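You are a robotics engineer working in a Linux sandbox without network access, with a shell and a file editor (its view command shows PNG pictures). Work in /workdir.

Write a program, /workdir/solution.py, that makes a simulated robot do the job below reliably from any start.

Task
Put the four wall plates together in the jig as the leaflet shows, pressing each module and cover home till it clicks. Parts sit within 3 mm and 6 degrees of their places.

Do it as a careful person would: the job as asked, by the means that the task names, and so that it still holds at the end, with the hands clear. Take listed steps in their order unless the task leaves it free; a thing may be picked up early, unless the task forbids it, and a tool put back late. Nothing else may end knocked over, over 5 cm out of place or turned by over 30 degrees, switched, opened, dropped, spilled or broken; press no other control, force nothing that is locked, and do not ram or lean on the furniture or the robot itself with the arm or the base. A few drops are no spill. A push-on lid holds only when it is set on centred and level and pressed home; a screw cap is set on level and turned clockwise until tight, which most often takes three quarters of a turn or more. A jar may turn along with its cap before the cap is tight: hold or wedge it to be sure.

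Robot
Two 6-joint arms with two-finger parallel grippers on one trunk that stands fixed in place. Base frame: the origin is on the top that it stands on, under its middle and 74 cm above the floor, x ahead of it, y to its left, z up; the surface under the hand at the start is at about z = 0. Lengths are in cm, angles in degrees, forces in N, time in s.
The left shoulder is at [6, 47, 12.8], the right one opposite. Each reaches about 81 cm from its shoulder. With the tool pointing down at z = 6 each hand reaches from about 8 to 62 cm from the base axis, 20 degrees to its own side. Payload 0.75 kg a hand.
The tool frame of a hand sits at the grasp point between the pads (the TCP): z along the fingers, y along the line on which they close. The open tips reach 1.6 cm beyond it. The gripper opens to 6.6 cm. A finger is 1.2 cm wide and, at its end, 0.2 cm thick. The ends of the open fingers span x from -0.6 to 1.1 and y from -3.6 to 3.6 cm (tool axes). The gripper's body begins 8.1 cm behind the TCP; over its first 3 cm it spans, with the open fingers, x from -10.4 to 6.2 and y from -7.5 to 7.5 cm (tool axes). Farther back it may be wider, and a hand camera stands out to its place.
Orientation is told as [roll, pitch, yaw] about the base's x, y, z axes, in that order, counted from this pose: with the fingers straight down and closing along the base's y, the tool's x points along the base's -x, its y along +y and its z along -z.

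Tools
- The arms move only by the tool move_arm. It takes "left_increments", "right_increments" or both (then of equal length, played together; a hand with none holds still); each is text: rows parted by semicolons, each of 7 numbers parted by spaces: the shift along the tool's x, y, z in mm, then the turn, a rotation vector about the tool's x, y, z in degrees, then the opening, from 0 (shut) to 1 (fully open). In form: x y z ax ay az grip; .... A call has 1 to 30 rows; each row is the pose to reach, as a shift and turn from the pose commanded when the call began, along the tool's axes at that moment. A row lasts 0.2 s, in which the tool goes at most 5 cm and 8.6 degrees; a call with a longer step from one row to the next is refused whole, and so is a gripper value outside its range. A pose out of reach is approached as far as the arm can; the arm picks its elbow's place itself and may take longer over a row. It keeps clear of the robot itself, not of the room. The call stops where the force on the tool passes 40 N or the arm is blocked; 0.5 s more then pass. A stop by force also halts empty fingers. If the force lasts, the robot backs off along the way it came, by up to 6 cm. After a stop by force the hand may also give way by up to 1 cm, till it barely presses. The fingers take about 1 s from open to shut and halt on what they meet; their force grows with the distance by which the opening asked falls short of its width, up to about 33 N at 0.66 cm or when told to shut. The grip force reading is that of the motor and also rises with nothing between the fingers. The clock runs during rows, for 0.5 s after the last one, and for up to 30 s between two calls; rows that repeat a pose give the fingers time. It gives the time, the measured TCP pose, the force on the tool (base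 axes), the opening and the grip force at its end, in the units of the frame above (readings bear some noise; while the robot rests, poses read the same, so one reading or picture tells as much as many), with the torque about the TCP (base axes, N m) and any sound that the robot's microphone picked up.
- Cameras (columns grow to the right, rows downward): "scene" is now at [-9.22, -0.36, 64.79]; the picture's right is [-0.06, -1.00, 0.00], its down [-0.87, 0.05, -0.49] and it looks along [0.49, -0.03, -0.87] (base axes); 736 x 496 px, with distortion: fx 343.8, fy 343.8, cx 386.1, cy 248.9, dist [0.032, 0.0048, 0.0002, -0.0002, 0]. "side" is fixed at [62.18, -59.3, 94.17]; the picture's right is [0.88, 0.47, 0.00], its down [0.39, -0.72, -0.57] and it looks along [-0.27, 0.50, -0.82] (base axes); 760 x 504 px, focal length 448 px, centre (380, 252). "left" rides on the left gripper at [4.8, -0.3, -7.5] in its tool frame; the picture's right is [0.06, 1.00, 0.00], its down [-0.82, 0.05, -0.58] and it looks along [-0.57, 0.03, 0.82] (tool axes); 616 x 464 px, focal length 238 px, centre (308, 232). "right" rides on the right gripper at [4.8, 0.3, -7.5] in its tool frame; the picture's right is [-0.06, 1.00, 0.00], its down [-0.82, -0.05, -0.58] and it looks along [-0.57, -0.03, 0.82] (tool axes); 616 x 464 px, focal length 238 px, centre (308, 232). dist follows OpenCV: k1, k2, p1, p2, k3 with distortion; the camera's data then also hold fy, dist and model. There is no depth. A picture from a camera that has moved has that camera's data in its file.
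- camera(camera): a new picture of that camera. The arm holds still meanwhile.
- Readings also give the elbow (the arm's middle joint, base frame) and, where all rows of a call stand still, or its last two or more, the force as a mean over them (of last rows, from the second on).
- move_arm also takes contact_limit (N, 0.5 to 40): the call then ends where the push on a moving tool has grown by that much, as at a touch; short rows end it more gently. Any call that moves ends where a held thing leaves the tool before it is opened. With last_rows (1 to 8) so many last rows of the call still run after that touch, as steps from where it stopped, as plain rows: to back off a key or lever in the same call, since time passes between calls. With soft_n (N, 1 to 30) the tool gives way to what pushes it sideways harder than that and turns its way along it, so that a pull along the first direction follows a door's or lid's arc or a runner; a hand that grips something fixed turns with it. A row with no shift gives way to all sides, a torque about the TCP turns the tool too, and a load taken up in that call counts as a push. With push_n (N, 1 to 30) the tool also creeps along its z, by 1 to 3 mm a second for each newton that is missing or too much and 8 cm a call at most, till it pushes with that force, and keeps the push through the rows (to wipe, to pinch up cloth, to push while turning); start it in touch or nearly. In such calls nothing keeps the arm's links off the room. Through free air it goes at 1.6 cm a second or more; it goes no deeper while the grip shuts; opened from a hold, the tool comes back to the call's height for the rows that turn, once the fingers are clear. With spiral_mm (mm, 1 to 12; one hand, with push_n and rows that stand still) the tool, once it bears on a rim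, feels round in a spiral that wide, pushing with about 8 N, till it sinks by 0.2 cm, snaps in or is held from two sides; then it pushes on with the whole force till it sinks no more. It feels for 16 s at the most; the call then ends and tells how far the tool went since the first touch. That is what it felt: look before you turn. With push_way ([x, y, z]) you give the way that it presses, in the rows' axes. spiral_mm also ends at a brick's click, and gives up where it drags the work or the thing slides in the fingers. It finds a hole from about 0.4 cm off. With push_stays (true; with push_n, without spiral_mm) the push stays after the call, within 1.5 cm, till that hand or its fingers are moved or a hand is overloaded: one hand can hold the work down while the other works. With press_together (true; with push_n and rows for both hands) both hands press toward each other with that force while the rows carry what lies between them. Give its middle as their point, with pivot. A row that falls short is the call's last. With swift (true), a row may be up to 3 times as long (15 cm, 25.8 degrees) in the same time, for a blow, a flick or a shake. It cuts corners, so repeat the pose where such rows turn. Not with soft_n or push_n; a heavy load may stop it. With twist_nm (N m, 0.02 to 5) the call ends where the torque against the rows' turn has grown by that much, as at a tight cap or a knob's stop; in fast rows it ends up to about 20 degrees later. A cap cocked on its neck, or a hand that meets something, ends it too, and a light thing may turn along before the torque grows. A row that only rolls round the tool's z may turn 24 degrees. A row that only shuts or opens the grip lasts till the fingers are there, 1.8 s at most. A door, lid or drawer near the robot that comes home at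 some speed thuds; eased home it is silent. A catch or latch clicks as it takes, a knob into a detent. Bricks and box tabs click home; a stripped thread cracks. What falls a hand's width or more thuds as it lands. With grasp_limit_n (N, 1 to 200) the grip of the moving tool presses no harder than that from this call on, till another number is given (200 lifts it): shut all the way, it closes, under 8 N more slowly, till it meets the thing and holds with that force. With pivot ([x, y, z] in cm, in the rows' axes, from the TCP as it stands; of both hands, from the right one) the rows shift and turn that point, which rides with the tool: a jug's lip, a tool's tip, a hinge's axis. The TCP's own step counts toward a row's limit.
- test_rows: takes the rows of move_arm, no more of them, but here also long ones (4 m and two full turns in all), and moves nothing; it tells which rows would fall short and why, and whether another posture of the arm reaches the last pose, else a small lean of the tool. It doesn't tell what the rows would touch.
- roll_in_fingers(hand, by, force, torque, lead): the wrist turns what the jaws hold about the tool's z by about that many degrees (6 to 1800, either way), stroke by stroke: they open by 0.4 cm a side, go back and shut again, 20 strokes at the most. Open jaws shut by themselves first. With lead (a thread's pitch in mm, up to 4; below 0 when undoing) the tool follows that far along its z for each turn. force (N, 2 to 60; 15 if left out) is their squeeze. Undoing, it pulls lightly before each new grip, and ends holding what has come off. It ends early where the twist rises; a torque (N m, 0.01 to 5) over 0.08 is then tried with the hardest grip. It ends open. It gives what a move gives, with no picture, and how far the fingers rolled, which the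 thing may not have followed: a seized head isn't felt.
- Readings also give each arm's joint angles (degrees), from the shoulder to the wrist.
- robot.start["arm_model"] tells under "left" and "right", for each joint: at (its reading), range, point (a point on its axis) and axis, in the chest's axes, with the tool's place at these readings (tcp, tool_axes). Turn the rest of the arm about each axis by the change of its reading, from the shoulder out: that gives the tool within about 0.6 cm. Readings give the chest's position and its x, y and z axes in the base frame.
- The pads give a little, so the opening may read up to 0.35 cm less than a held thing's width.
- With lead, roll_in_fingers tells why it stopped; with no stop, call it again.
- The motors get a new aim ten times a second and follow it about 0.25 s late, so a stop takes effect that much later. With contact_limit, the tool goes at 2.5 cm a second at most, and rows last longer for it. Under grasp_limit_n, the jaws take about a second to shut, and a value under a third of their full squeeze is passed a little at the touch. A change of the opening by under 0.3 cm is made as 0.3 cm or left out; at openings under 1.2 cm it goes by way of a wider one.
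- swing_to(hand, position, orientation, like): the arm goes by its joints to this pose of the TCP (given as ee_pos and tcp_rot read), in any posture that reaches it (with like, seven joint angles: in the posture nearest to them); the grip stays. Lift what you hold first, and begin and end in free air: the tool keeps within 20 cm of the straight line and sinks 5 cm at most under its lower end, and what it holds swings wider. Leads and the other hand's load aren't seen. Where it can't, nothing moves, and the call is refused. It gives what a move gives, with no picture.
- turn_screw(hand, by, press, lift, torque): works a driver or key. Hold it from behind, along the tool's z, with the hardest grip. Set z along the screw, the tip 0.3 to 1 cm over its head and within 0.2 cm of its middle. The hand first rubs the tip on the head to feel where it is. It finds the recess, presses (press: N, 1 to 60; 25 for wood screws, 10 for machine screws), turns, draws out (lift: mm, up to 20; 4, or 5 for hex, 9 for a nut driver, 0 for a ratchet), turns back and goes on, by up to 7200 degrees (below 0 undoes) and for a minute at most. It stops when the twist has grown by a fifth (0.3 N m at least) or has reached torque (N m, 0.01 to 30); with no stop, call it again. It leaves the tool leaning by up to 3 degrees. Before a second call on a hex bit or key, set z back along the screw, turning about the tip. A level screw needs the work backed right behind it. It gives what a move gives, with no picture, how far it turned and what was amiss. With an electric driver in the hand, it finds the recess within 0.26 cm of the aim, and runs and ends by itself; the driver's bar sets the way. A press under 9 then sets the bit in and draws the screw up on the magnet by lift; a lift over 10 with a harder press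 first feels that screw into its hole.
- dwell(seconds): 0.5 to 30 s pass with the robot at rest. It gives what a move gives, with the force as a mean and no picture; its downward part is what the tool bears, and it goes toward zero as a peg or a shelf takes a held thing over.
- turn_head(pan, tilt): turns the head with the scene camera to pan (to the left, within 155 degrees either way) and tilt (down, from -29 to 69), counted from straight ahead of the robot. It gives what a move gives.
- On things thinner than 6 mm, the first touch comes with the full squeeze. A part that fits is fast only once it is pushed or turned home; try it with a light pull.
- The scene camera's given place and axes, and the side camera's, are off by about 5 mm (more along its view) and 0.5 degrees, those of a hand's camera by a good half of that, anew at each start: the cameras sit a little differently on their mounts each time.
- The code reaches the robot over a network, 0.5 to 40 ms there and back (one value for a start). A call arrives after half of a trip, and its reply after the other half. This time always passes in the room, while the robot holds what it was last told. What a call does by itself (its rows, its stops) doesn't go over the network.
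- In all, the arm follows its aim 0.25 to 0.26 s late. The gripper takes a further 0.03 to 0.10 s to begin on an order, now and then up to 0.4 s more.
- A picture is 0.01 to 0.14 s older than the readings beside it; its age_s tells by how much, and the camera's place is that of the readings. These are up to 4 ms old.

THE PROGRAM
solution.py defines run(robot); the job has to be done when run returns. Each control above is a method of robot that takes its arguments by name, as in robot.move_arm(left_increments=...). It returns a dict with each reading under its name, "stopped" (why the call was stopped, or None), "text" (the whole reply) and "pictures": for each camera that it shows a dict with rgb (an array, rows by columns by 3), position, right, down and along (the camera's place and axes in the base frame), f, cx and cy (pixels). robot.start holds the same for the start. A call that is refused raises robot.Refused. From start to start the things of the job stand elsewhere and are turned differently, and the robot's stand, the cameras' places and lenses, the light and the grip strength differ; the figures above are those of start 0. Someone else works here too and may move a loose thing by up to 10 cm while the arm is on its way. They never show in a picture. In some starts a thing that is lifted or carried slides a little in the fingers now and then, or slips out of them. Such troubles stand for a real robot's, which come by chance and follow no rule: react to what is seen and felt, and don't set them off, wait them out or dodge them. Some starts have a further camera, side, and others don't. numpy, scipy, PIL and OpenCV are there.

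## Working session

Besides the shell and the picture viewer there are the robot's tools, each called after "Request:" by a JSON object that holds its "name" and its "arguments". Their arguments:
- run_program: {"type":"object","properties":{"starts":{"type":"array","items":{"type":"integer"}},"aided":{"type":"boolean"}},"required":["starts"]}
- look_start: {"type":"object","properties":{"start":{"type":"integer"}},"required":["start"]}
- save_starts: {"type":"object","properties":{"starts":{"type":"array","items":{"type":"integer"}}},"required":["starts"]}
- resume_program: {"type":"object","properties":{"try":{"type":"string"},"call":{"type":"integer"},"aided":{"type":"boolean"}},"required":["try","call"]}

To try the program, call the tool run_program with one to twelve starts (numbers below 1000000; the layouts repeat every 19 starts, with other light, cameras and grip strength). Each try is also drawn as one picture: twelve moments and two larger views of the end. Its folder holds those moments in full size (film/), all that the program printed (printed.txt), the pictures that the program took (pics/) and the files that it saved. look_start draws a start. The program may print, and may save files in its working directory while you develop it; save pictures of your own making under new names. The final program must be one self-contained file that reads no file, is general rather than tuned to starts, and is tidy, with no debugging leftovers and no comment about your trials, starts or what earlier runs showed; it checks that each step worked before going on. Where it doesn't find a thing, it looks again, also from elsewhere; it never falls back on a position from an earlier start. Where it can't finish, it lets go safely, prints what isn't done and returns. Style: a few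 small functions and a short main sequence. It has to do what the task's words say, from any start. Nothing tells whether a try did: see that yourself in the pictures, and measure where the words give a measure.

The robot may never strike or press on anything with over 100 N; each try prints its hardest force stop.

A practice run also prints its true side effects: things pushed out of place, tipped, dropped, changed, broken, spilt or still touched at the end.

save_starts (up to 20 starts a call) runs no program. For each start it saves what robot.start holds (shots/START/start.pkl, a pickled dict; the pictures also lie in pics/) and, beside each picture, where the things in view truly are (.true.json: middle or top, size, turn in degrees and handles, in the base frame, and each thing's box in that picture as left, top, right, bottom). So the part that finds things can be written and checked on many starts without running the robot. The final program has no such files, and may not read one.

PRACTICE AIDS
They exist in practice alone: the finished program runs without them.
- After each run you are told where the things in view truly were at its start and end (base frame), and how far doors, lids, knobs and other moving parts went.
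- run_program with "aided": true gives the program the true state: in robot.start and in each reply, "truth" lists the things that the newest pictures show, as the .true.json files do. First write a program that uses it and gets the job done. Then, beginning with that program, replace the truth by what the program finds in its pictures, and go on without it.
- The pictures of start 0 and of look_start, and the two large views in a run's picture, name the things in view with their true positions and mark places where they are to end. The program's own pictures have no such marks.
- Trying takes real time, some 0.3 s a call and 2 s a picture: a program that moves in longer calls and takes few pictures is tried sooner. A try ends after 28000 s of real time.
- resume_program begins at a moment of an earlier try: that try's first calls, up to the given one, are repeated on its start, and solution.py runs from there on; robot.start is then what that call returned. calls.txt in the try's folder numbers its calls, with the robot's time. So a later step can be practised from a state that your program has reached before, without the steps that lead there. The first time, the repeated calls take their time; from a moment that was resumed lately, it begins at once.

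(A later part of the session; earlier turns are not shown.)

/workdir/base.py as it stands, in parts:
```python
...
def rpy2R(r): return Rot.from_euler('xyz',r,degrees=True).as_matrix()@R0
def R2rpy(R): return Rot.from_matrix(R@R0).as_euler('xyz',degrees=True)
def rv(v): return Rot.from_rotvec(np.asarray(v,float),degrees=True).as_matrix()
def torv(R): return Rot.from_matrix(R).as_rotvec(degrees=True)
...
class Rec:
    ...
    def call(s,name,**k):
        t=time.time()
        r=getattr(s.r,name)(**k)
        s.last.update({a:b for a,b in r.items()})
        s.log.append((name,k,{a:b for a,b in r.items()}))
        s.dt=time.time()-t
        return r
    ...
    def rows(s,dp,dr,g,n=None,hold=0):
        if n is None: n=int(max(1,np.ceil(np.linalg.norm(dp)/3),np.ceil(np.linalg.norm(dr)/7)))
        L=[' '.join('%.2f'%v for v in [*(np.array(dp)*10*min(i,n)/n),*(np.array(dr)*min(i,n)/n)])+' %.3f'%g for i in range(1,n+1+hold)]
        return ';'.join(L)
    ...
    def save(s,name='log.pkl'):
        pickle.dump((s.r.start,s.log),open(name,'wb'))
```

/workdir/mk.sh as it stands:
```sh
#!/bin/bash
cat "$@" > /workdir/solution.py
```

View /workdir/tmp/a.png

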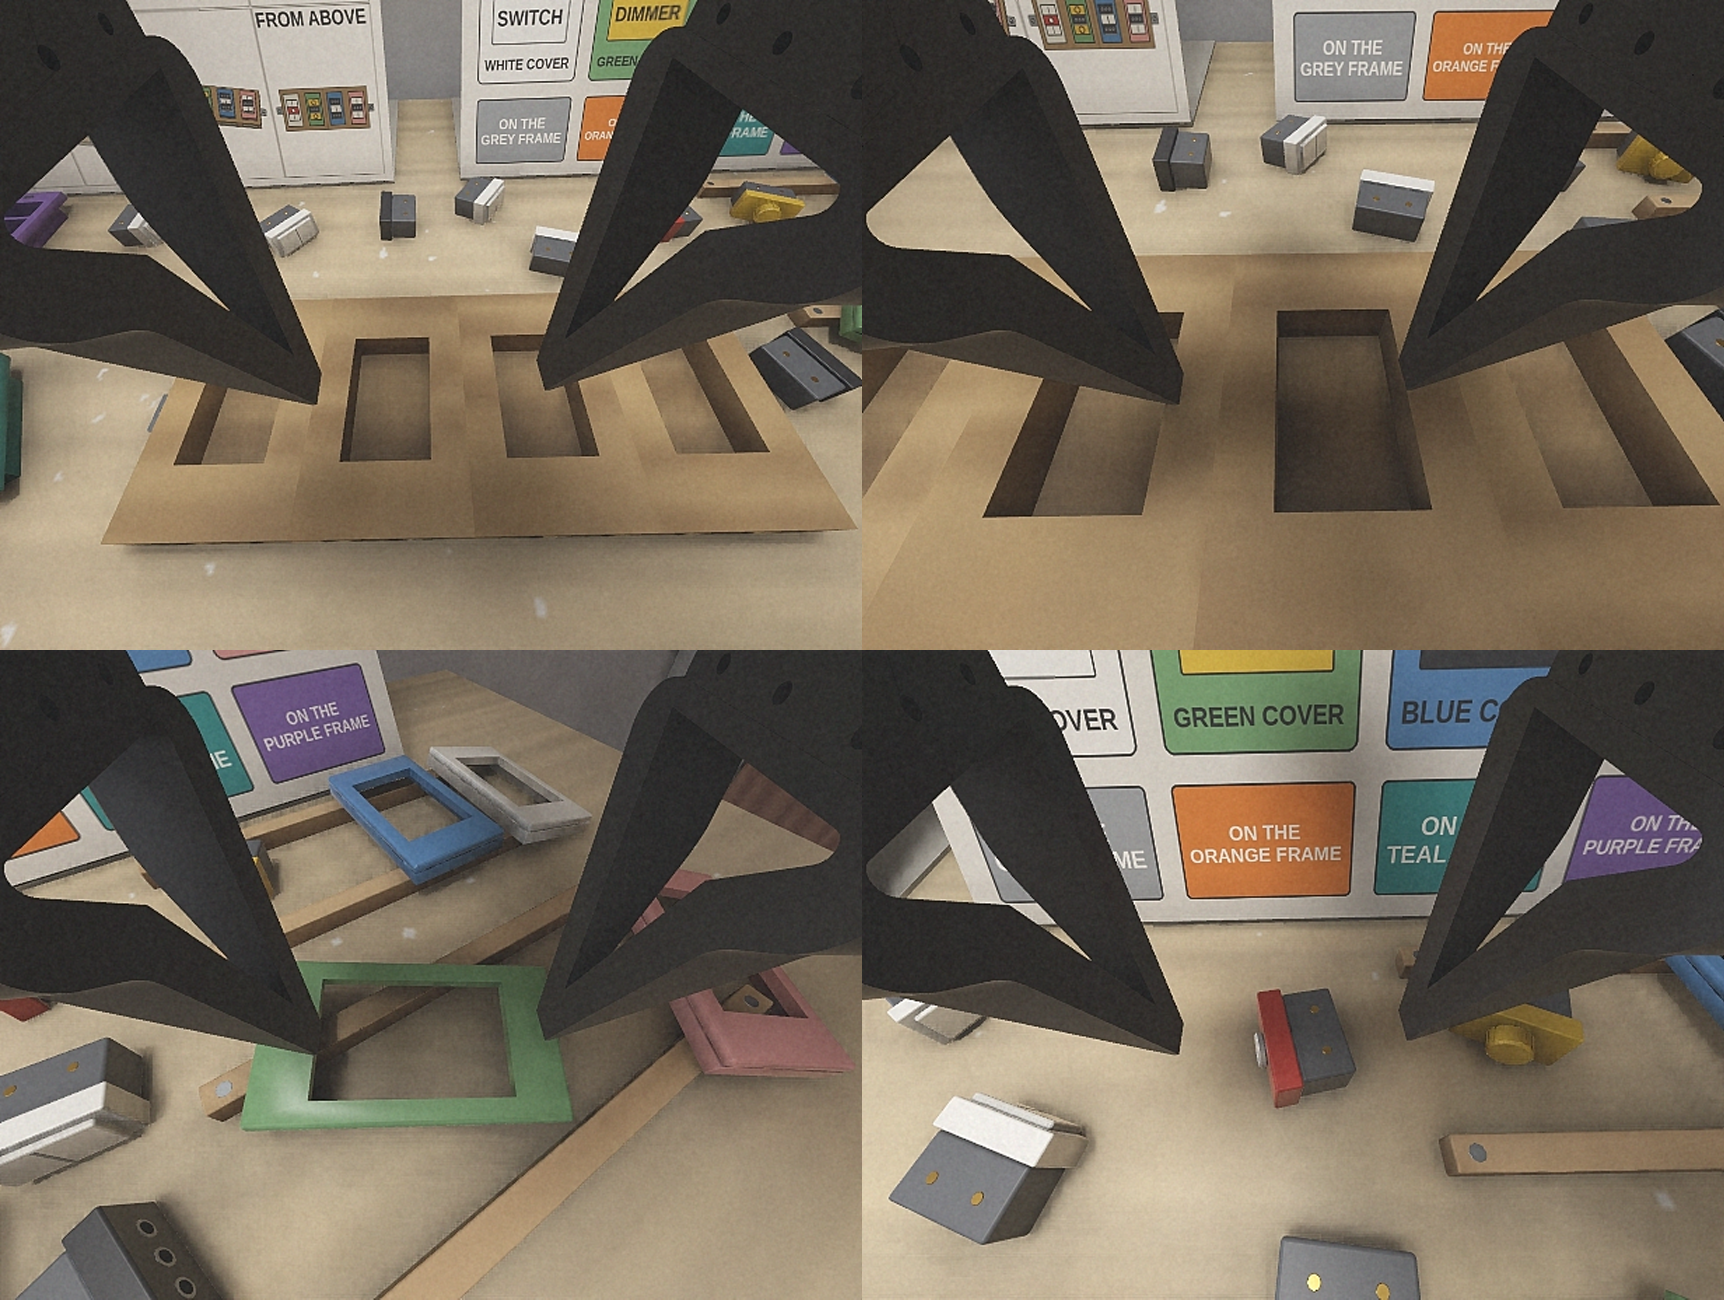

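View /workdir/tmp/b.png

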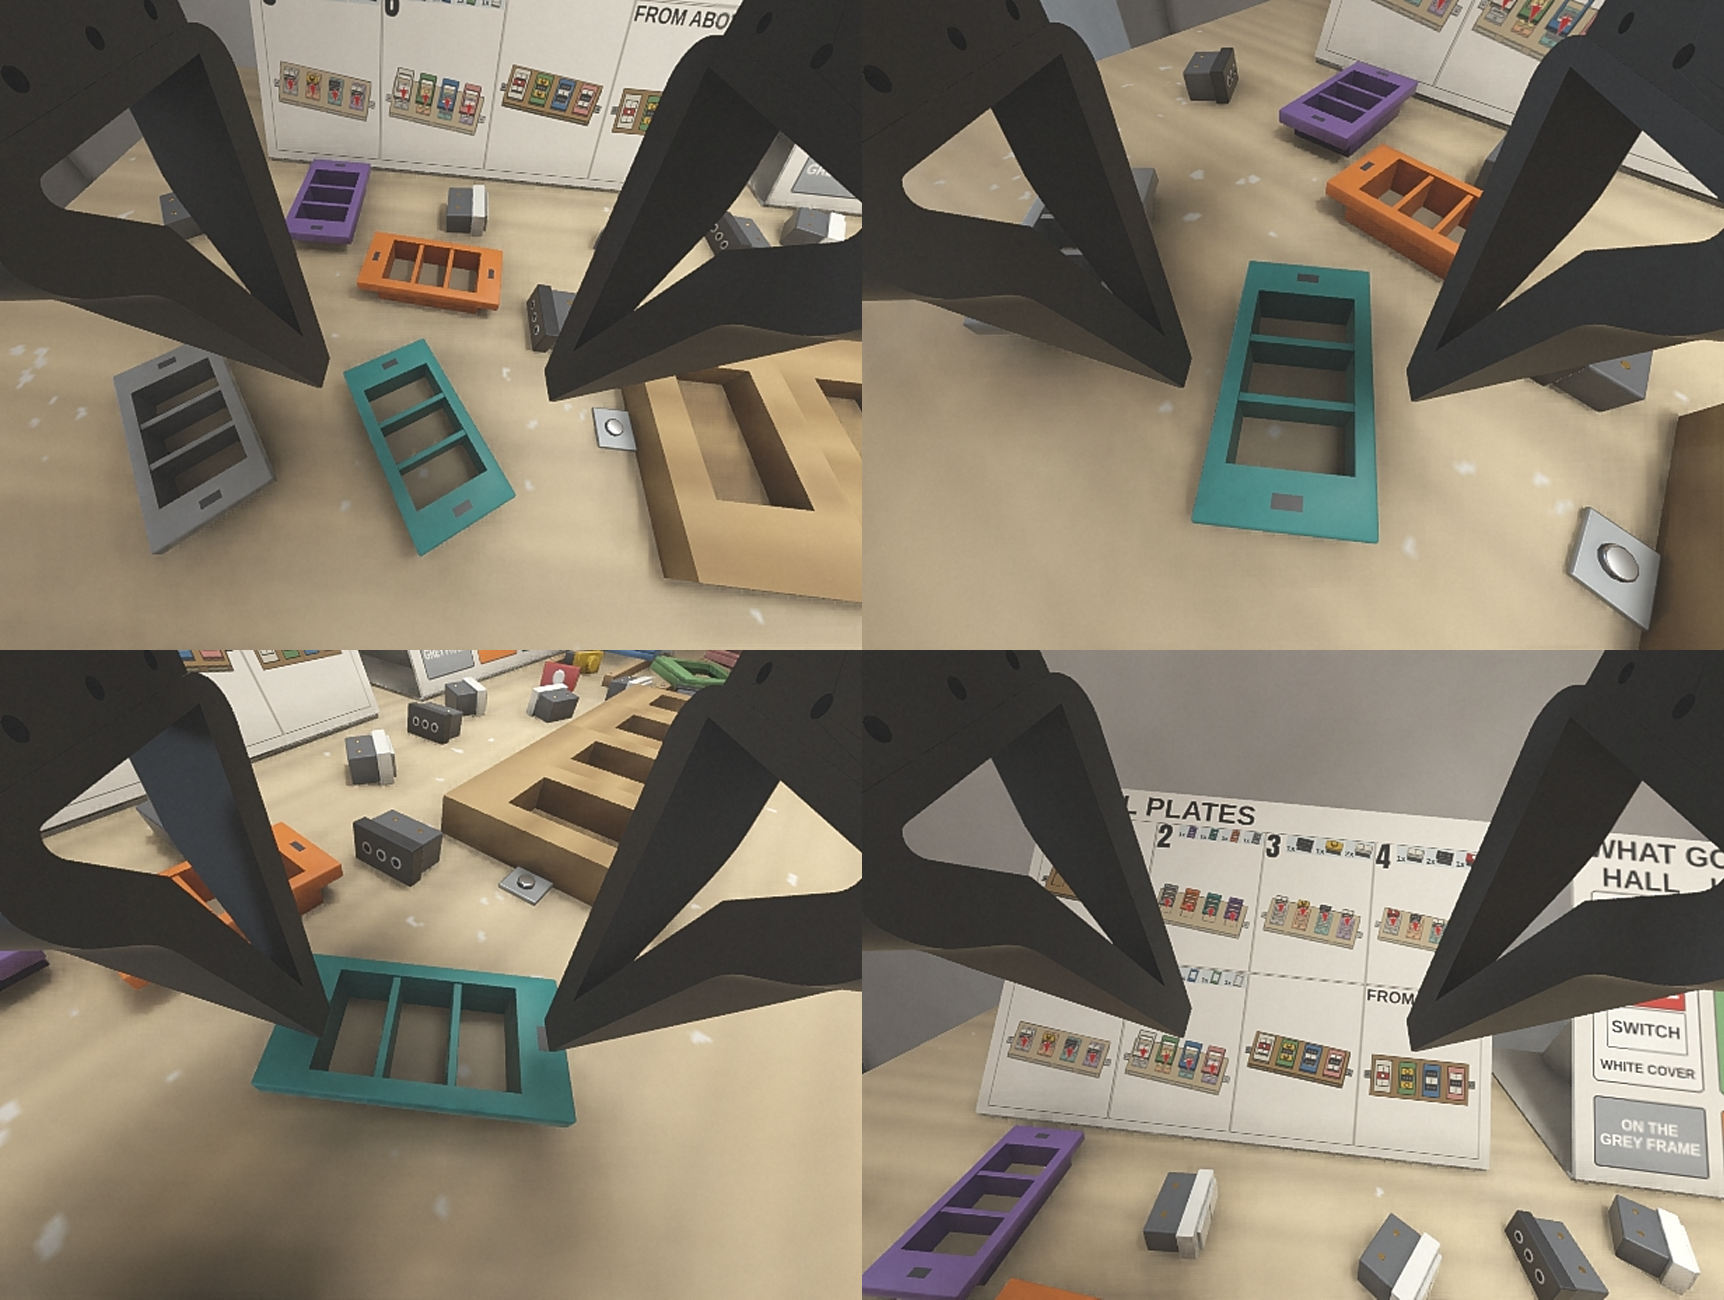

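```bash
cd /workdir; cat > k0.py <<'E'
from base import *
st,log=pickle.load(open('runs/002_start0/log.pkl','rb'))
def fk(m,q):
    T=np.eye(4)
    for i in range(7):
        a=np.array(m['axis'][i]); 
        if not a.any(): continue
        a=a/np.linalg.norm(a)
        p=np.array(m['point'][i]); R=rv(a*(q[i]-m['at'][i])); M=np.eye(4); M[:3,:3]=R; M[:3,3]=p-R@p; T=T@M
    E=np.eye(4); E[:3,:3]=np.array(m['tool_axes']).T; E[:3,3]=m['tcp']
    return T@E
def zero(m):
    T=np.eye(4); out=[]
    for i in range(7):
        a=np.array(m['axis'][i]); p=np.array(m['point'][i])
        out.append((T[:3,:3]@p+T[:3,3],T[:3,:3]@a))
        if not a.any(): continue
        a=a/np.linalg.norm(a)
        R=rv(a*(0-m['at'][i])); M=np.eye(4); M[:3,:3]=R; M[:3,3]=p-R@p; T=T@M
    return out
for h in('left','right'):
    m=st['arm_model'][h]
    for p,a in zero(m): print(p,a)
    print(fk(m,np.zeros(7)))
    for n,k,r in log:
        if n=='move_arm' and h+'_increments' in k:
            T=fk(m,r[h+'_joint angles']); print(T[:3,3]+[0,0,12.8]-r[h+'_ee_pos'],torv(T[:3,:3]@rpy2R(r[h+'_tcp_rot']).T),r[h+'_joint angles'])
import glob,collections
c=collections.Counter()
for s in range(19):
    S=pickle.load(open(f'shots/{s}/start.pkl','rb'))
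    print(s,list(S['pictures']),S['pictures']['scene']['position'],S['pictures']['scene']['f'],S['pictures']['left']['f'],S['pictures']['right']['f'],S['head pan, tilt'],S['left_ee_pos'],S['right_ee_pos'],S['arm_model']['left']['point'][1],S['chest position'])
    for t in json.load(open(f'shots/{s}/pics/000_scene.true.json'))['things']: c[t['name'].split()[-1],t['tilt']]+=1
print(sorted(c.items()))
E
python3 k0.py
```

```text
[ 6.  47.  -4.8] [ 0.  0. -1.]
[ 6. 47.  0.] [-0.  1.  0.]
[ 6. 47.  0.] [0. 0. 0.]
[11.96 47.   30.  ] [-0.  1.  0.]
[11.96 47.   50.  ] [-0. -0. -1.]
[11.95 47.   60.  ] [0. 1. 0.]
[11.95 47.   70.48] [ 0. -0. -1.]
[[ 1.    0.   -0.   11.95]
 [-0.    1.    0.   47.01]
 [ 0.    0.    1.   79.97]
 [ 0.    0.    0.    1.  ]]
[ 0.03  0.01 -0.01] [-0.01 -0.04  0.  ] [40.6, -9.3, 0.0, 120.9, -0.4, 67.8, 40.5]
[-0.02 -0.   -0.01] [ 0.07 -0.02 -0.03] [40.9, -8.4, 0.0, 121.1, -0.2, 67.5, 41.2]
[0.03 0.04 0.  ] [-0.   -0.05 -0.03] [40.9, -2.1, 0.0, 128.4, 0.2, 53.2, 73.2]
[ 0.01  0.04 -0.  ] [ 0.08 -0.03 -0.03] [40.9, -1.4, 0.0, 128.5, 0.2, 53.0, 73.5]
[0.04 0.   0.  ] [-0.03 -0.04 -0.01] [40.7, -1.3, 0.0, 128.6, -0.1, 53.3, -15.4]
[0.04 0.03 0.01] [ 0.04 -0.02  0.01] [40.7, -1.3, 0.0, 128.7, -0.4, 53.2, -16.1]
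[ 0.   -0.02  0.06] [-0.09 -0.03  0.05] [40.8, -9.8, 0.0, 118.8, 0.0, 71.8, 39.7]
[-0.    0.03  0.01] [ 0.02 -0.07  0.04] [47.4, 1.1, 0.0, 99.9, -30.3, 57.6, 60.3]
[ 0.   -0.   -0.03] [ 0.01 -0.04 -0.08] [47.6, 2.6, 0.0, 99.2, -30.5, 56.9, 60.0]
[ 0.02 -0.03  0.01] [ 0.01 -0.02  0.03] [4.9, -22.0, 0.0, 108.9, 0.4, 93.3, 4.4]
[  6.  -47.   -4.8] [0. 0. 1.]
[  6. -47.   0.] [0. 1. 0.]
[  6. -47.   0.] [0. 0. 0.]
[ 11.95 -47.    30.  ] [0. 1. 0.]
[ 11.95 -47.    50.01] [ 0. -0.  1.]
[ 11.96 -47.    60.01] [ 0.  1. -0.]
[ 11.96 -47.    70.48] [0. 0. 1.]
[[  1.    -0.    -0.    11.95]
 [  0.     1.     0.   -47.  ]
 [  0.    -0.     1.    79.97]
 [  0.     0.     0.     1.  ]]
[-0.03  0.04 -0.03] [0.02 0.02 0.04] [65.5, 35.1, 0.0, 60.2, 0.1, 85.6, 65.5]
[ 0.04 -0.02 -0.01] [ 0.03  0.   -0.04] [66.0, 33.2, 0.0, 61.7, -0.1, 84.7, 66.0]
[-0.03 -0.03 -0.02] [-0.11 -0.01 -0.04] [66.1, 33.2, 0.0, 61.8, -0.1, 85.3, 66.1]
[-0.04 -0.   -0.  ] [-0.06 -0.02 -0.05] [66.1, 33.2, 0.0, 61.0, -0.1, 85.6, 66.1]
[-0.03  0.04 -0.  ] [0.05 0.   0.04] [66.1, 33.2, 0.0, 61.0, 0.1, 84.7, 66.1]
[0.02 0.   0.  ] [-0.   -0.01 -0.05] [60.8, 32.9, 0.0, 76.0, 0.3, 72.3, 60.6]
[ 0.03 -0.03 -0.05] [-0.13  0.04  0.02] [60.8, 31.5, 0.0, 76.8, 0.1, 71.9, 60.5]
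[-0.03  0.01 -0.02] [-0.07  0.04  0.04] [60.9, 27.7, 0.0, 68.1, 0.1, 84.8, 60.5]
[ 0.02 -0.   -0.05] [-0.05  0.01 -0.07] [76.7, 43.0, 0.0, 45.2, -0.6, 91.1, 76.7]
[ 0.01  0.02 -0.01] [ 0.04 -0.01 -0.07] [76.7, 43.0, 0.0, 45.1, -0.6, 91.1, 76.8]
[ 0.02  0.03 -0.01] [-0.   -0.01  0.02] [76.7, 43.0, 0.0, 45.1, -0.8, 91.1, 76.8]
[ 0.02  0.02 -0.01] [-0.   -0.01  0.02] [76.7, 43.0, 0.0, 45.1, -0.8, 91.1, 76.8]
[ 0.02  0.01 -0.01] [-0.   -0.01 -0.08] [76.7, 43.0, 0.0, 45.1, -0.8, 91.1, 76.8]
[0.03 0.03 0.04] [ 0.1  -0.03 -0.08] [76.7, 43.0, 0.0, 45.0, -0.8, 91.1, 76.8]
[0.03 0.02 0.04] [ 0.1  -0.03 -0.08] [76.7, 43.0, 0.0, 45.0, -0.8, 91.1, 76.8]
[-0.03 -0.02 -0.02] [-0.06  0.1  -0.02] [27.3, -6.6, 0.0, 116.2, 1.1, 70.6, 26.7]
[-0.04  0.    0.03] [0.   0.   0.08] [27.3, -2.3, 0.0, 125.2, 0.3, 56.2, 58.5]
[-0.01 -0.06 -0.04] [-0.04 -0.03 -0.07] [27.2, -0.5, 0.0, 125.3, 0.2, 55.9, 59.5]
[ 0.    0.01 -0.02] [ 0.01 -0.04 -0.03] [27.3, -6.6, 0.0, 116.3, -0.1, 71.6, 27.9]
[-0.06  0.02  0.03] [0.03 0.04 0.01] [34.1, 26.9, 0.0, 82.5, -0.2, 70.1, 33.9]
[-0.02 -0.02 -0.  ] [-0.01  0.06  0.02] [34.3, 27.7, 0.0, 82.5, -0.2, 69.2, 34.2]
[-0.   -0.02  0.01] [ 0.02 -0.01 -0.05] [28.3, -10.0, 0.0, 99.6, 0.0, 91.0, 28.0]
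0 ['scene', 'right', 'left', 'side'] [-9.22 -0.36 64.79] 343.8 238.5 238.5 [-3.1, 60.5] [38.71, 41.13, 26.11] [28.71, -0.16, 21.27] [6.0, 47.0, 0.0] [-0.01, 0.0, 12.8]
1 ['scene', 'right', 'left', 'side'] [-9.22 -0.42 64.8 ] 328.9 238.5 238.5 [-3.6, 60.4] [32.99, 12.55, 25.33] [32.93, -12.55, 23.7] [6.0, 47.0, 0.0] [0.02, 0.01, 12.8]
2 ['scene', 'right', 'left', 'side'] [-9.04 -0.73 65.01] 341.3 238.5 238.5 [-6.0, 58.7] [34.28, 8.23, 21.28] [29.49, -19.44, 26.59] [6.0, 47.0, 0.0] [0.0, -0.0, 12.82]
3 ['scene', 'right', 'left', 'side'] [-9.78  0.72 64.32] 307.8 238.5 238.5 [6.6, 64.7] [36.62, 34.87, 25.64] [39.46, -46.96, 20.2] [6.0, 47.0, 0.0] [-0.01, 0.02, 12.8]
4 ['scene', 'right', 'left', 'side'] [-9.58 -1.25 64.55] 286.3 238.5 238.5 [-11.0, 62.5] [34.53, 7.25, 21.34] [29.67, -19.27, 28.91] [6.0, 47.0, 0.0] [0.02, 0.01, 12.8]
5 ['scene', 'right', 'left', 'side'] [-8.64 -0.97 65.47] 360.3 238.5 238.5 [-7.6, 55.0] [33.38, 11.26, 21.38] [28.91, -20.34, 28.21] [6.0, 47.0, 0.0] [-0.02, -0.01, 12.82]
6 ['scene', 'right', 'left', 'side'] [-9.64 -0.54 64.42] 351.0 238.5 238.5 [-4.9, 63.8] [33.42, 41.59, 24.76] [28.74, -0.75, 21.26] [6.0, 47.0, 0.0] [0.0, 0.02, 12.79]
7 ['scene', 'right', 'left', 'side'] [-9.22 -0.87 64.84] 342.6 238.5 238.5 [-7.4, 60.1] [27.98, 7.36, 27.04] [30.82, -17.44, 28.77] [6.0, 47.0, 0.0] [0.01, 0.0, 12.8]
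8 ['scene', 'right', 'left', 'side'] [-8.96 -0.99 65.12] 328.7 238.5 238.5 [-8.0, 57.7] [33.08, 12.22, 21.39] [36.93, -19.4, 21.47] [6.0, 47.0, 0.0] [-0.01, -0.01, 12.81]
9 ['scene', 'right', 'left', 'side'] [-10.02  -0.69  64.12] 325.1 238.5 238.5 [-6.6, 66.5] [29.78, 19.16, 26.34] [32.48, -13.6, 21.41] [6.0, 47.0, 0.0] [0.01, 0.01, 12.8]
10 ['scene', 'right', 'left', 'side'] [-9.5  -1.13 64.61] 314.1 238.5 238.5 [-9.9, 62.0] [32.17, 14.49, 21.42] [34.04, -8.51, 21.31] [6.0, 47.0, 0.0] [-0.02, -0.01, 12.8]
11 ['scene', 'right', 'left', 'side'] [-8.18 -0.69 66.03] 301.2 238.5 238.5 [-5.1, 50.8] [32.26, 14.46, 26.65] [32.74, -13.03, 25.87] [6.0, 47.0, 0.0] [0.0, 0.0, 12.82]
12 ['scene', 'right', 'left', 'side'] [-9.19  0.6  64.84] 296.0 238.5 238.5 [5.0, 60.1] [36.49, 35.26, 24.47] [39.34, -61.12, 20.29] [6.0, 47.0, 0.0] [0.0, -0.0, 12.81]
13 ['scene', 'right', 'left', 'side'] [-8.8   0.3  65.23] 296.7 238.5 238.5 [2.3, 56.9] [30.25, 18.32, 25.36] [33.27, -11.5, 21.4] [6.0, 47.0, 0.0] [-0.0, -0.0, 12.82]
14 ['scene', 'right', 'left', 'side'] [-9.04 -1.09 65.05] 355.7 238.5 238.5 [-8.9, 58.3] [30.31, 29.01, 34.18] [38.52, -63.06, 20.53] [6.0, 47.0, 0.0] [0.01, 0.01, 12.81]
15 ['scene', 'right', 'left', 'side'] [-9.22 -0.07 64.79] 375.0 238.5 238.5 [-0.6, 60.5] [32.63, 13.43, 21.42] [31.32, -16.3, 21.48] [6.0, 47.0, 0.0] [0.0, 0.01, 12.8]
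16 ['scene', 'right', 'left', 'side'] [-9.09  0.24 64.73] 347.2 238.5 238.5 [2.0, 60.0] [37.95, 32.31, 21.51] [34.78, -4.66, 21.3] [6.0, 47.0, 0.0] [-0.01, 0.01, 12.8]
17 ['scene', 'right', 'left', 'side'] [-8.82 -1.2  65.31] 324.2 238.5 238.5 [-9.5, 56.2] [29.66, 19.31, 26.2] [33.71, -9.82, 21.37] [6.0, 47.0, 0.0] [-0.02, -0.01, 12.79]
18 ['scene', 'right', 'left', 'side'] [-9.23 -0.69 64.81] 332.6 238.5 238.5 [-5.9, 60.3] [34.41, 23.82, 25.26] [34.32, -7.53, 21.31] [6.0, 47.0, 0.0] [0.01, -0.01, 12.81]
[(('frame', 0), 76), (('module', 0), 9), (('module', 85), 162), (('plate', 0), 43), (('plate', 7), 7), (('plate', 8), 2), (('plate', 10), 2), (('plate', 12), 2), (('plate', 14), 1)]
```

```bash
cd /workdir; cat > kin.py <<'E'
SIDE={'left':1,'right':-1}
def Rz(a):
    c,s=np.cos(np.radians(a)),np.sin(np.radians(a)); return np.array([[c,-s,0],[s,c,0],[0,0,1.]])
def Ry(a):
    c,s=np.cos(np.radians(a)),np.sin(np.radians(a)); return np.array([[c,0,s],[0,1.,0],[-s,0,c]])
def Rx(a):
    c,s=np.cos(np.radians(a)),np.sin(np.radians(a)); return np.array([[1.,0,0],[0,c,-s],[0,s,c]])
def q6(h,q7):
    q=np.delete(np.array(q7,float),2)
    if h=='left': q=q*[-1,1,1,-1,1,-1]
    return q
def q7(h,q):
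    q=np.array(q,float)
    if h=='left': q=q*[-1,1,1,-1,1,-1]
    return list(np.insert(q,2,0))
def chain(h,q):
    S=np.array([6,47*SIDE[h],12.8]); A=Rz(q[0]); B=A@Ry(q[1]); E=S+B@[5.955,0,30]; C=B@Ry(q[2]); W=E+C@[0,0,30]
    D=C@Rz(q[3]); F=D@Ry(q[4]); R=F@Rz(q[5]); p=W+R@[0,0,19.97]
    return p,R,np.array([S,S,E,W,W,W]),np.array([[0,0,1],A[:,1],A[:,1],C[:,2],D[:,1],R[:,2]])
def fk(h,q): return chain(h,q)[:2]
def jac(h,q):
    p,R,P,A=chain(h,q); return np.vstack([np.cross(A,p-P).T,A.T])
def ik(h,p,R,near=None):
    W=p-19.97*R[:,2]-[6,47*SIDE[h],12.8]
    q1=np.degrees(np.arctan2(W[1],W[0])); r=np.hypot(W[0],W[1]); d=np.hypot(r,W[2]); L1=np.hypot(5.955,30); a0=np.degrees(np.arctan2(5.955,30))
    c=(d*d-L1*L1-900)/(60*L1)
    if abs(c)>1: return None
    e=np.arccos(c)
    q2=np.degrees(np.arctan2(r,W[2])-np.arctan2(30*np.sin(e),L1+30*np.cos(e)))-a0; q3=np.degrees(e)+a0
    M=(Rz(q1)@Ry(q2+q3)).T@R
    b=np.degrees(np.arccos(np.clip(M[2,2],-1,1))); a=np.degrees(np.arctan2(M[1,2],M[0,2])); g=np.degrees(np.arctan2(M[2,1],-M[2,0]))
    w=lambda x:(x+180)%360-180
    s=[np.array([q1,q2,q3,a,b,g]),np.array([q1,q2,q3,w(a+180),-b,w(g+180)])]
    return min(s,key=lambda q:abs(q[3]-(0 if near is None else near[3])))
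class Arm:
    def __init__(s,b,h):
        s.b=b; s.h=h; s.p=None
    def q(s): return q6(s.h,s.b.last[s.h+'_joint angles'])
    def swing(s,p,R,like=None):
        q=ik(s.h,np.array(p,float),R)
        r=s.b.call('swing_to',hand=s.h,position=[float(v) for v in p],orientation=[float(v) for v in R2rpy(R)],like=[float(v) for v in q7(s.h,q)])
        s.p,s.R=np.array(p,float),R; r['cmd']=s.b.log[-1][2]['cmd']=(s.h,s.p,s.R); return r
    def to(s,p,R=None,g=None,**k):
        if R is None: R=s.R
        if g is not None: s.b.grip[s.h]=g
        n=k.pop('n',None); hold=k.pop('hold',0)
        r=s.b.call('move_arm',**{s.h+'_increments':s.b.rows(s.R.T@(np.array(p)-s.p),torv(s.R.T@R),s.b.grip[s.h],n,hold)},**k)
        s.p,s.R=np.array(p,float),R; s.b.log[-1][2]['cmd']=(s.h,s.p,s.R)
        if r['stopped'] or 'reach' in r['text']: print('!!',s.h,p,r['stopped'],[l for l in r['text'].split('\n') if 'reach' in l])
        return r
    def toq(s,q,**k): return s.to(*fk(s.h,q),**k)
    def pic(s): return s.b.call('camera',camera=s.h)
E
cat > e2.py <<'E'
def run(robot):
    b=Rec(robot); D=rpy2R([0,0,0]); rng=np.random.default_rng(0)
    A={h:Arm(b,h) for h in SIDE}; L,Rr=A['left'],A['right']
    try:
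        L.swing([30,45,22],D); Rr.swing([30,-45,22],D)
        b.call('turn_head',pan=0,tilt=58); b.call('camera',camera='scene')
        for h,a in A.items():
            s=SIDE[h]
            a.to([30,s*8,10],D); a.pic()
            q0=ik(h,a.p,a.R)
            for i in range(40):
                a.toq(q0+rng.uniform(-1,1,6)*(1.5 if i%10<7 else 3))
                if i%8==0: b.call('dwell',seconds=2)
            for g in (1,.8,.6,.4,.2,0,1): a.to([30,s*8,12],D,g=g,hold=4); a.pic()
            for p,r in [([27,4,20],[0,0,0]),([30,12,7],[0,0,0]),([30,4,7],[0,0,0]),([30,-3,7],[0,0,0]),([30,14,12],[0,0,-60]),([30,12,12],[0,0,-120]),([34,8,14],[0,0,-160]),([30,12,12],[0,0,-60]),([28,6,12],[0,0,50]),([28,6,12],[0,0,90]),([28,8,14],[0,25,0]),([28,12,10],[0,-25,0]),([30,20,12],[0,-30,-70]),([30,20,10],[0,-55,-60]),([30,20,12],[0,0,-60])]:
                a.to([p[0],p[1]*s,p[2]],rpy2R([0,r[1],r[2]*s])); a.pic()
            a.to([30,s*45,22],D)
        L.to([42,26,17],rpy2R([0,-35,0])); L.pic()
        for p in ([52,28,22],[52,18,22],[52,10,22],[49,10,13],[49,20,13],[49,30,13]): L.to(p); L.pic()
        L.to([36,30,20]); L.to([32,14,16],D)
        Rr.to([32,-10,22],rpy2R([0,-50,90])); Rr.pic(); b.call('camera',camera='scene'); b.call('camera',camera='side')
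        L.to([32,14,16],rpy2R([0,0,-90])); Rr.pic();
        L.to([32,14,16],rpy2R([0,0,90])); Rr.pic();
        L.to([30,45,22],D); Rr.to([30,-20,12],D)
        for yaw in (0,70,160,-60):
          for y in (-20,-10,-5,0,5,10):
            out=[]
            for x in (8,12,15,18,21,24):
                p=np.array([x,y,4.]); R=rpy2R([0,0,yaw])
                if ik('right',p,R) is None: out.append('far'); continue
                r=robot.test_rows(right_increments=b.rows(Rr.R.T@(p-Rr.p),torv(Rr.R.T@R),1,1))
                out.append('BODY' if 'body' in r['text'] else 'short' if 'short' in r['text'] else 'ok')
                if x==12 and y in(-20,0) and yaw==0: print(r['text'],r.keys())
            print(yaw,y,out)
    finally: b.save()
E
./mk.sh base.py kin.py e2.py
```

```text
(no output)
```

Request:
{"name": "run_program", "arguments": {"starts": [0], "aided": true}}

```text
start 0: the program ran to its end; ended at 226 s after 354 calls; force stops 0; side effects: none; picture: runs/003_start0/film.png
truly, at the start (base frame, cm): grey module frame middle [27.1, 39.8, 1.0], turned 131.0 degrees; orange module frame middle [39.8, 28.4, 1.0], turned 176.0 degrees; teal module frame middle [28.2, 27.9, 1.0], turned -57.0 degrees; purple module frame middle [46.5, 37.7, 1.0], turned -88.0 degrees; white switch module middle [42.3, -10.0, 1.1], turned 72.0 degrees; red bell module middle [46.4, -20.4, 1.1], turned -168.0 degrees; white switch module middle [47.5, 26.1, 1.1], turned 1.0 degrees; white cover plate middle [45.9, -48.2, 1.3], turned -91.0 degrees; yellow dimmer module middle [14.1, 8.6, 1.1], turned -21.0 degrees; black socket module middle [47.5, 3.0, 1.1], turned -178.0 degrees; yellow dimmer module middle [47.4, -29.5, 1.1], turned -115.0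 degrees; green cover plate middle [33.5, -32.9, 1.5], turned 148.0 degrees; black socket module middle [43.5, 48.5, 1.1], turned 34.0 degrees; white switch module middle [46.0, 12.7, 1.1], turned -39.0 degrees; black socket module middle [36.9, 19.5, 1.1], turned -178.0 degrees; blue cover plate middle [46.5, -40.7, 1.8], turned -90.0 degrees
truly, at the end (base frame, cm): grey module frame middle [27.1, 39.8, 1.0], turned 131.0 degrees; orange module frame middle [39.8, 28.4, 1.0], turned 176.0 degrees; teal module frame middle [28.2, 27.9, 1.0], turned -57.0 degrees; purple module frame middle [46.5, 37.7, 1.0], turned -88.0 degrees; white switch module middle [42.3, -10.0, 1.1], turned 72.0 degrees; red bell module middle [46.4, -20.4, 1.1], turned -168.0 degrees; white switch module middle [47.5, 26.1, 1.1], turned 1.0 degrees; white cover plate middle [45.9, -48.2, 1.3], turned -91.0 degrees; yellow dimmer module middle [14.1, 8.6, 1.1], turned -21.0 degrees; black socket module middle [47.5, 3.0, 1.1], turned -178.0 degrees; yellow dimmer module middle [47.4, -29.5, 1.1], turned -115.0 degrees; green cover plate middle [33.5, -32.9, 1.5], turned 148.0 degrees; black socket module middle [43.5, 48.5, 1.1], turned 34.0 degrees; white switch module middle [46.0, 12.7, 1.1], turned -39.0 degrees; black socket module middle [36.9, 19.5, 1.1], turned -178.0 degrees; blue cover plate middle [46.5, -40.7, 1.8], turned -90.0 degrees
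right hand would fall short: row 1 (row 1: the arm would meet the robot's body; short by 0.4 cm and 0.0 degrees; no clear posture reaches the last pose from here; it does with the tool turned by [-11.0, 11.0, 0.0] degrees about the base axes) dict_keys(['stopped', 'text', 'right hand would fall short', 'truth', 'pictures'])
0 -20 ['BODY', 'BODY', 'ok', 'ok', 'ok', 'ok']
0 -10 ['BODY', 'BODY', 'ok', 'ok', 'ok', 'ok']
0 -5 ['BODY', 'BODY', 'BODY', 'ok', 'ok', 'ok']
right hand would fall short: row 1 (row 1: the arm would meet the robot's body; short by 6.1 cm and 0.0 degrees; no clear posture reaches the last pose from here; it does with the tool turned by [0.0, 15.0, 0.0] degrees about the base axes) dict_keys(['stopped', 'text', 'right hand would fall short', 'truth', 'pictures'])
0 0 ['BODY', 'BODY', 'BODY', 'ok', 'ok', 'ok']
0 5 ['BODY', 'BODY', 'BODY', 'ok', 'ok', 'ok']
0 10 ['BODY', 'BODY', 'BODY', 'BODY', 'ok', 'far']
70 -20 ['BODY', 'BODY', 'ok', 'ok', 'ok', 'ok']
70 -10 ['BODY', 'BODY', 'ok', 'ok', 'ok', 'ok']
70 -5 ['BODY', 'BODY', 'BODY', 'ok', 'ok', 'ok']
70 0 ['BODY', 'BODY', 'BODY', 'ok', 'ok', 'ok']
70 5 ['BODY', 'BODY', 'BODY', 'BODY', 'ok', 'ok']
70 10 ['BODY', 'BODY', 'BODY', 'BODY', 'ok', 'far']
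160 -20 ['BODY', 'BODY', 'ok', 'ok', 'ok', 'ok']
160 -10 ['BODY', 'BODY', 'ok', 'ok', 'ok', 'ok']
160 -5 ['BODY', 'BODY', 'BODY', 'ok', 'ok', 'ok']
160 0 ['BODY', 'BODY', 'BODY', 'ok', 'ok', 'ok']
160 5 ['BODY', 'BODY', 'BODY', 'ok', 'ok', 'ok']
160 10 ['BODY', 'BODY', 'BODY', 'BODY', 'ok', 'far']
-60 -20 ['BODY', 'BODY', 'ok', 'ok', 'ok', 'ok']
-60 -10 ['BODY', 'BODY', 'ok', 'ok', 'ok', 'ok']
-60 -5 ['BODY', 'BODY', 'BODY', 'ok', 'ok', 'ok']
-60 0 ['BODY', 'BODY', 'BODY', 'ok', 'ok', 'ok']
-60 5 ['BODY', 'BODY', 'BODY', 'ok', 'ok', 'ok']
-60 10 ['BODY', 'BODY', 'BODY', 'BODY', 'ok', 'far']
```

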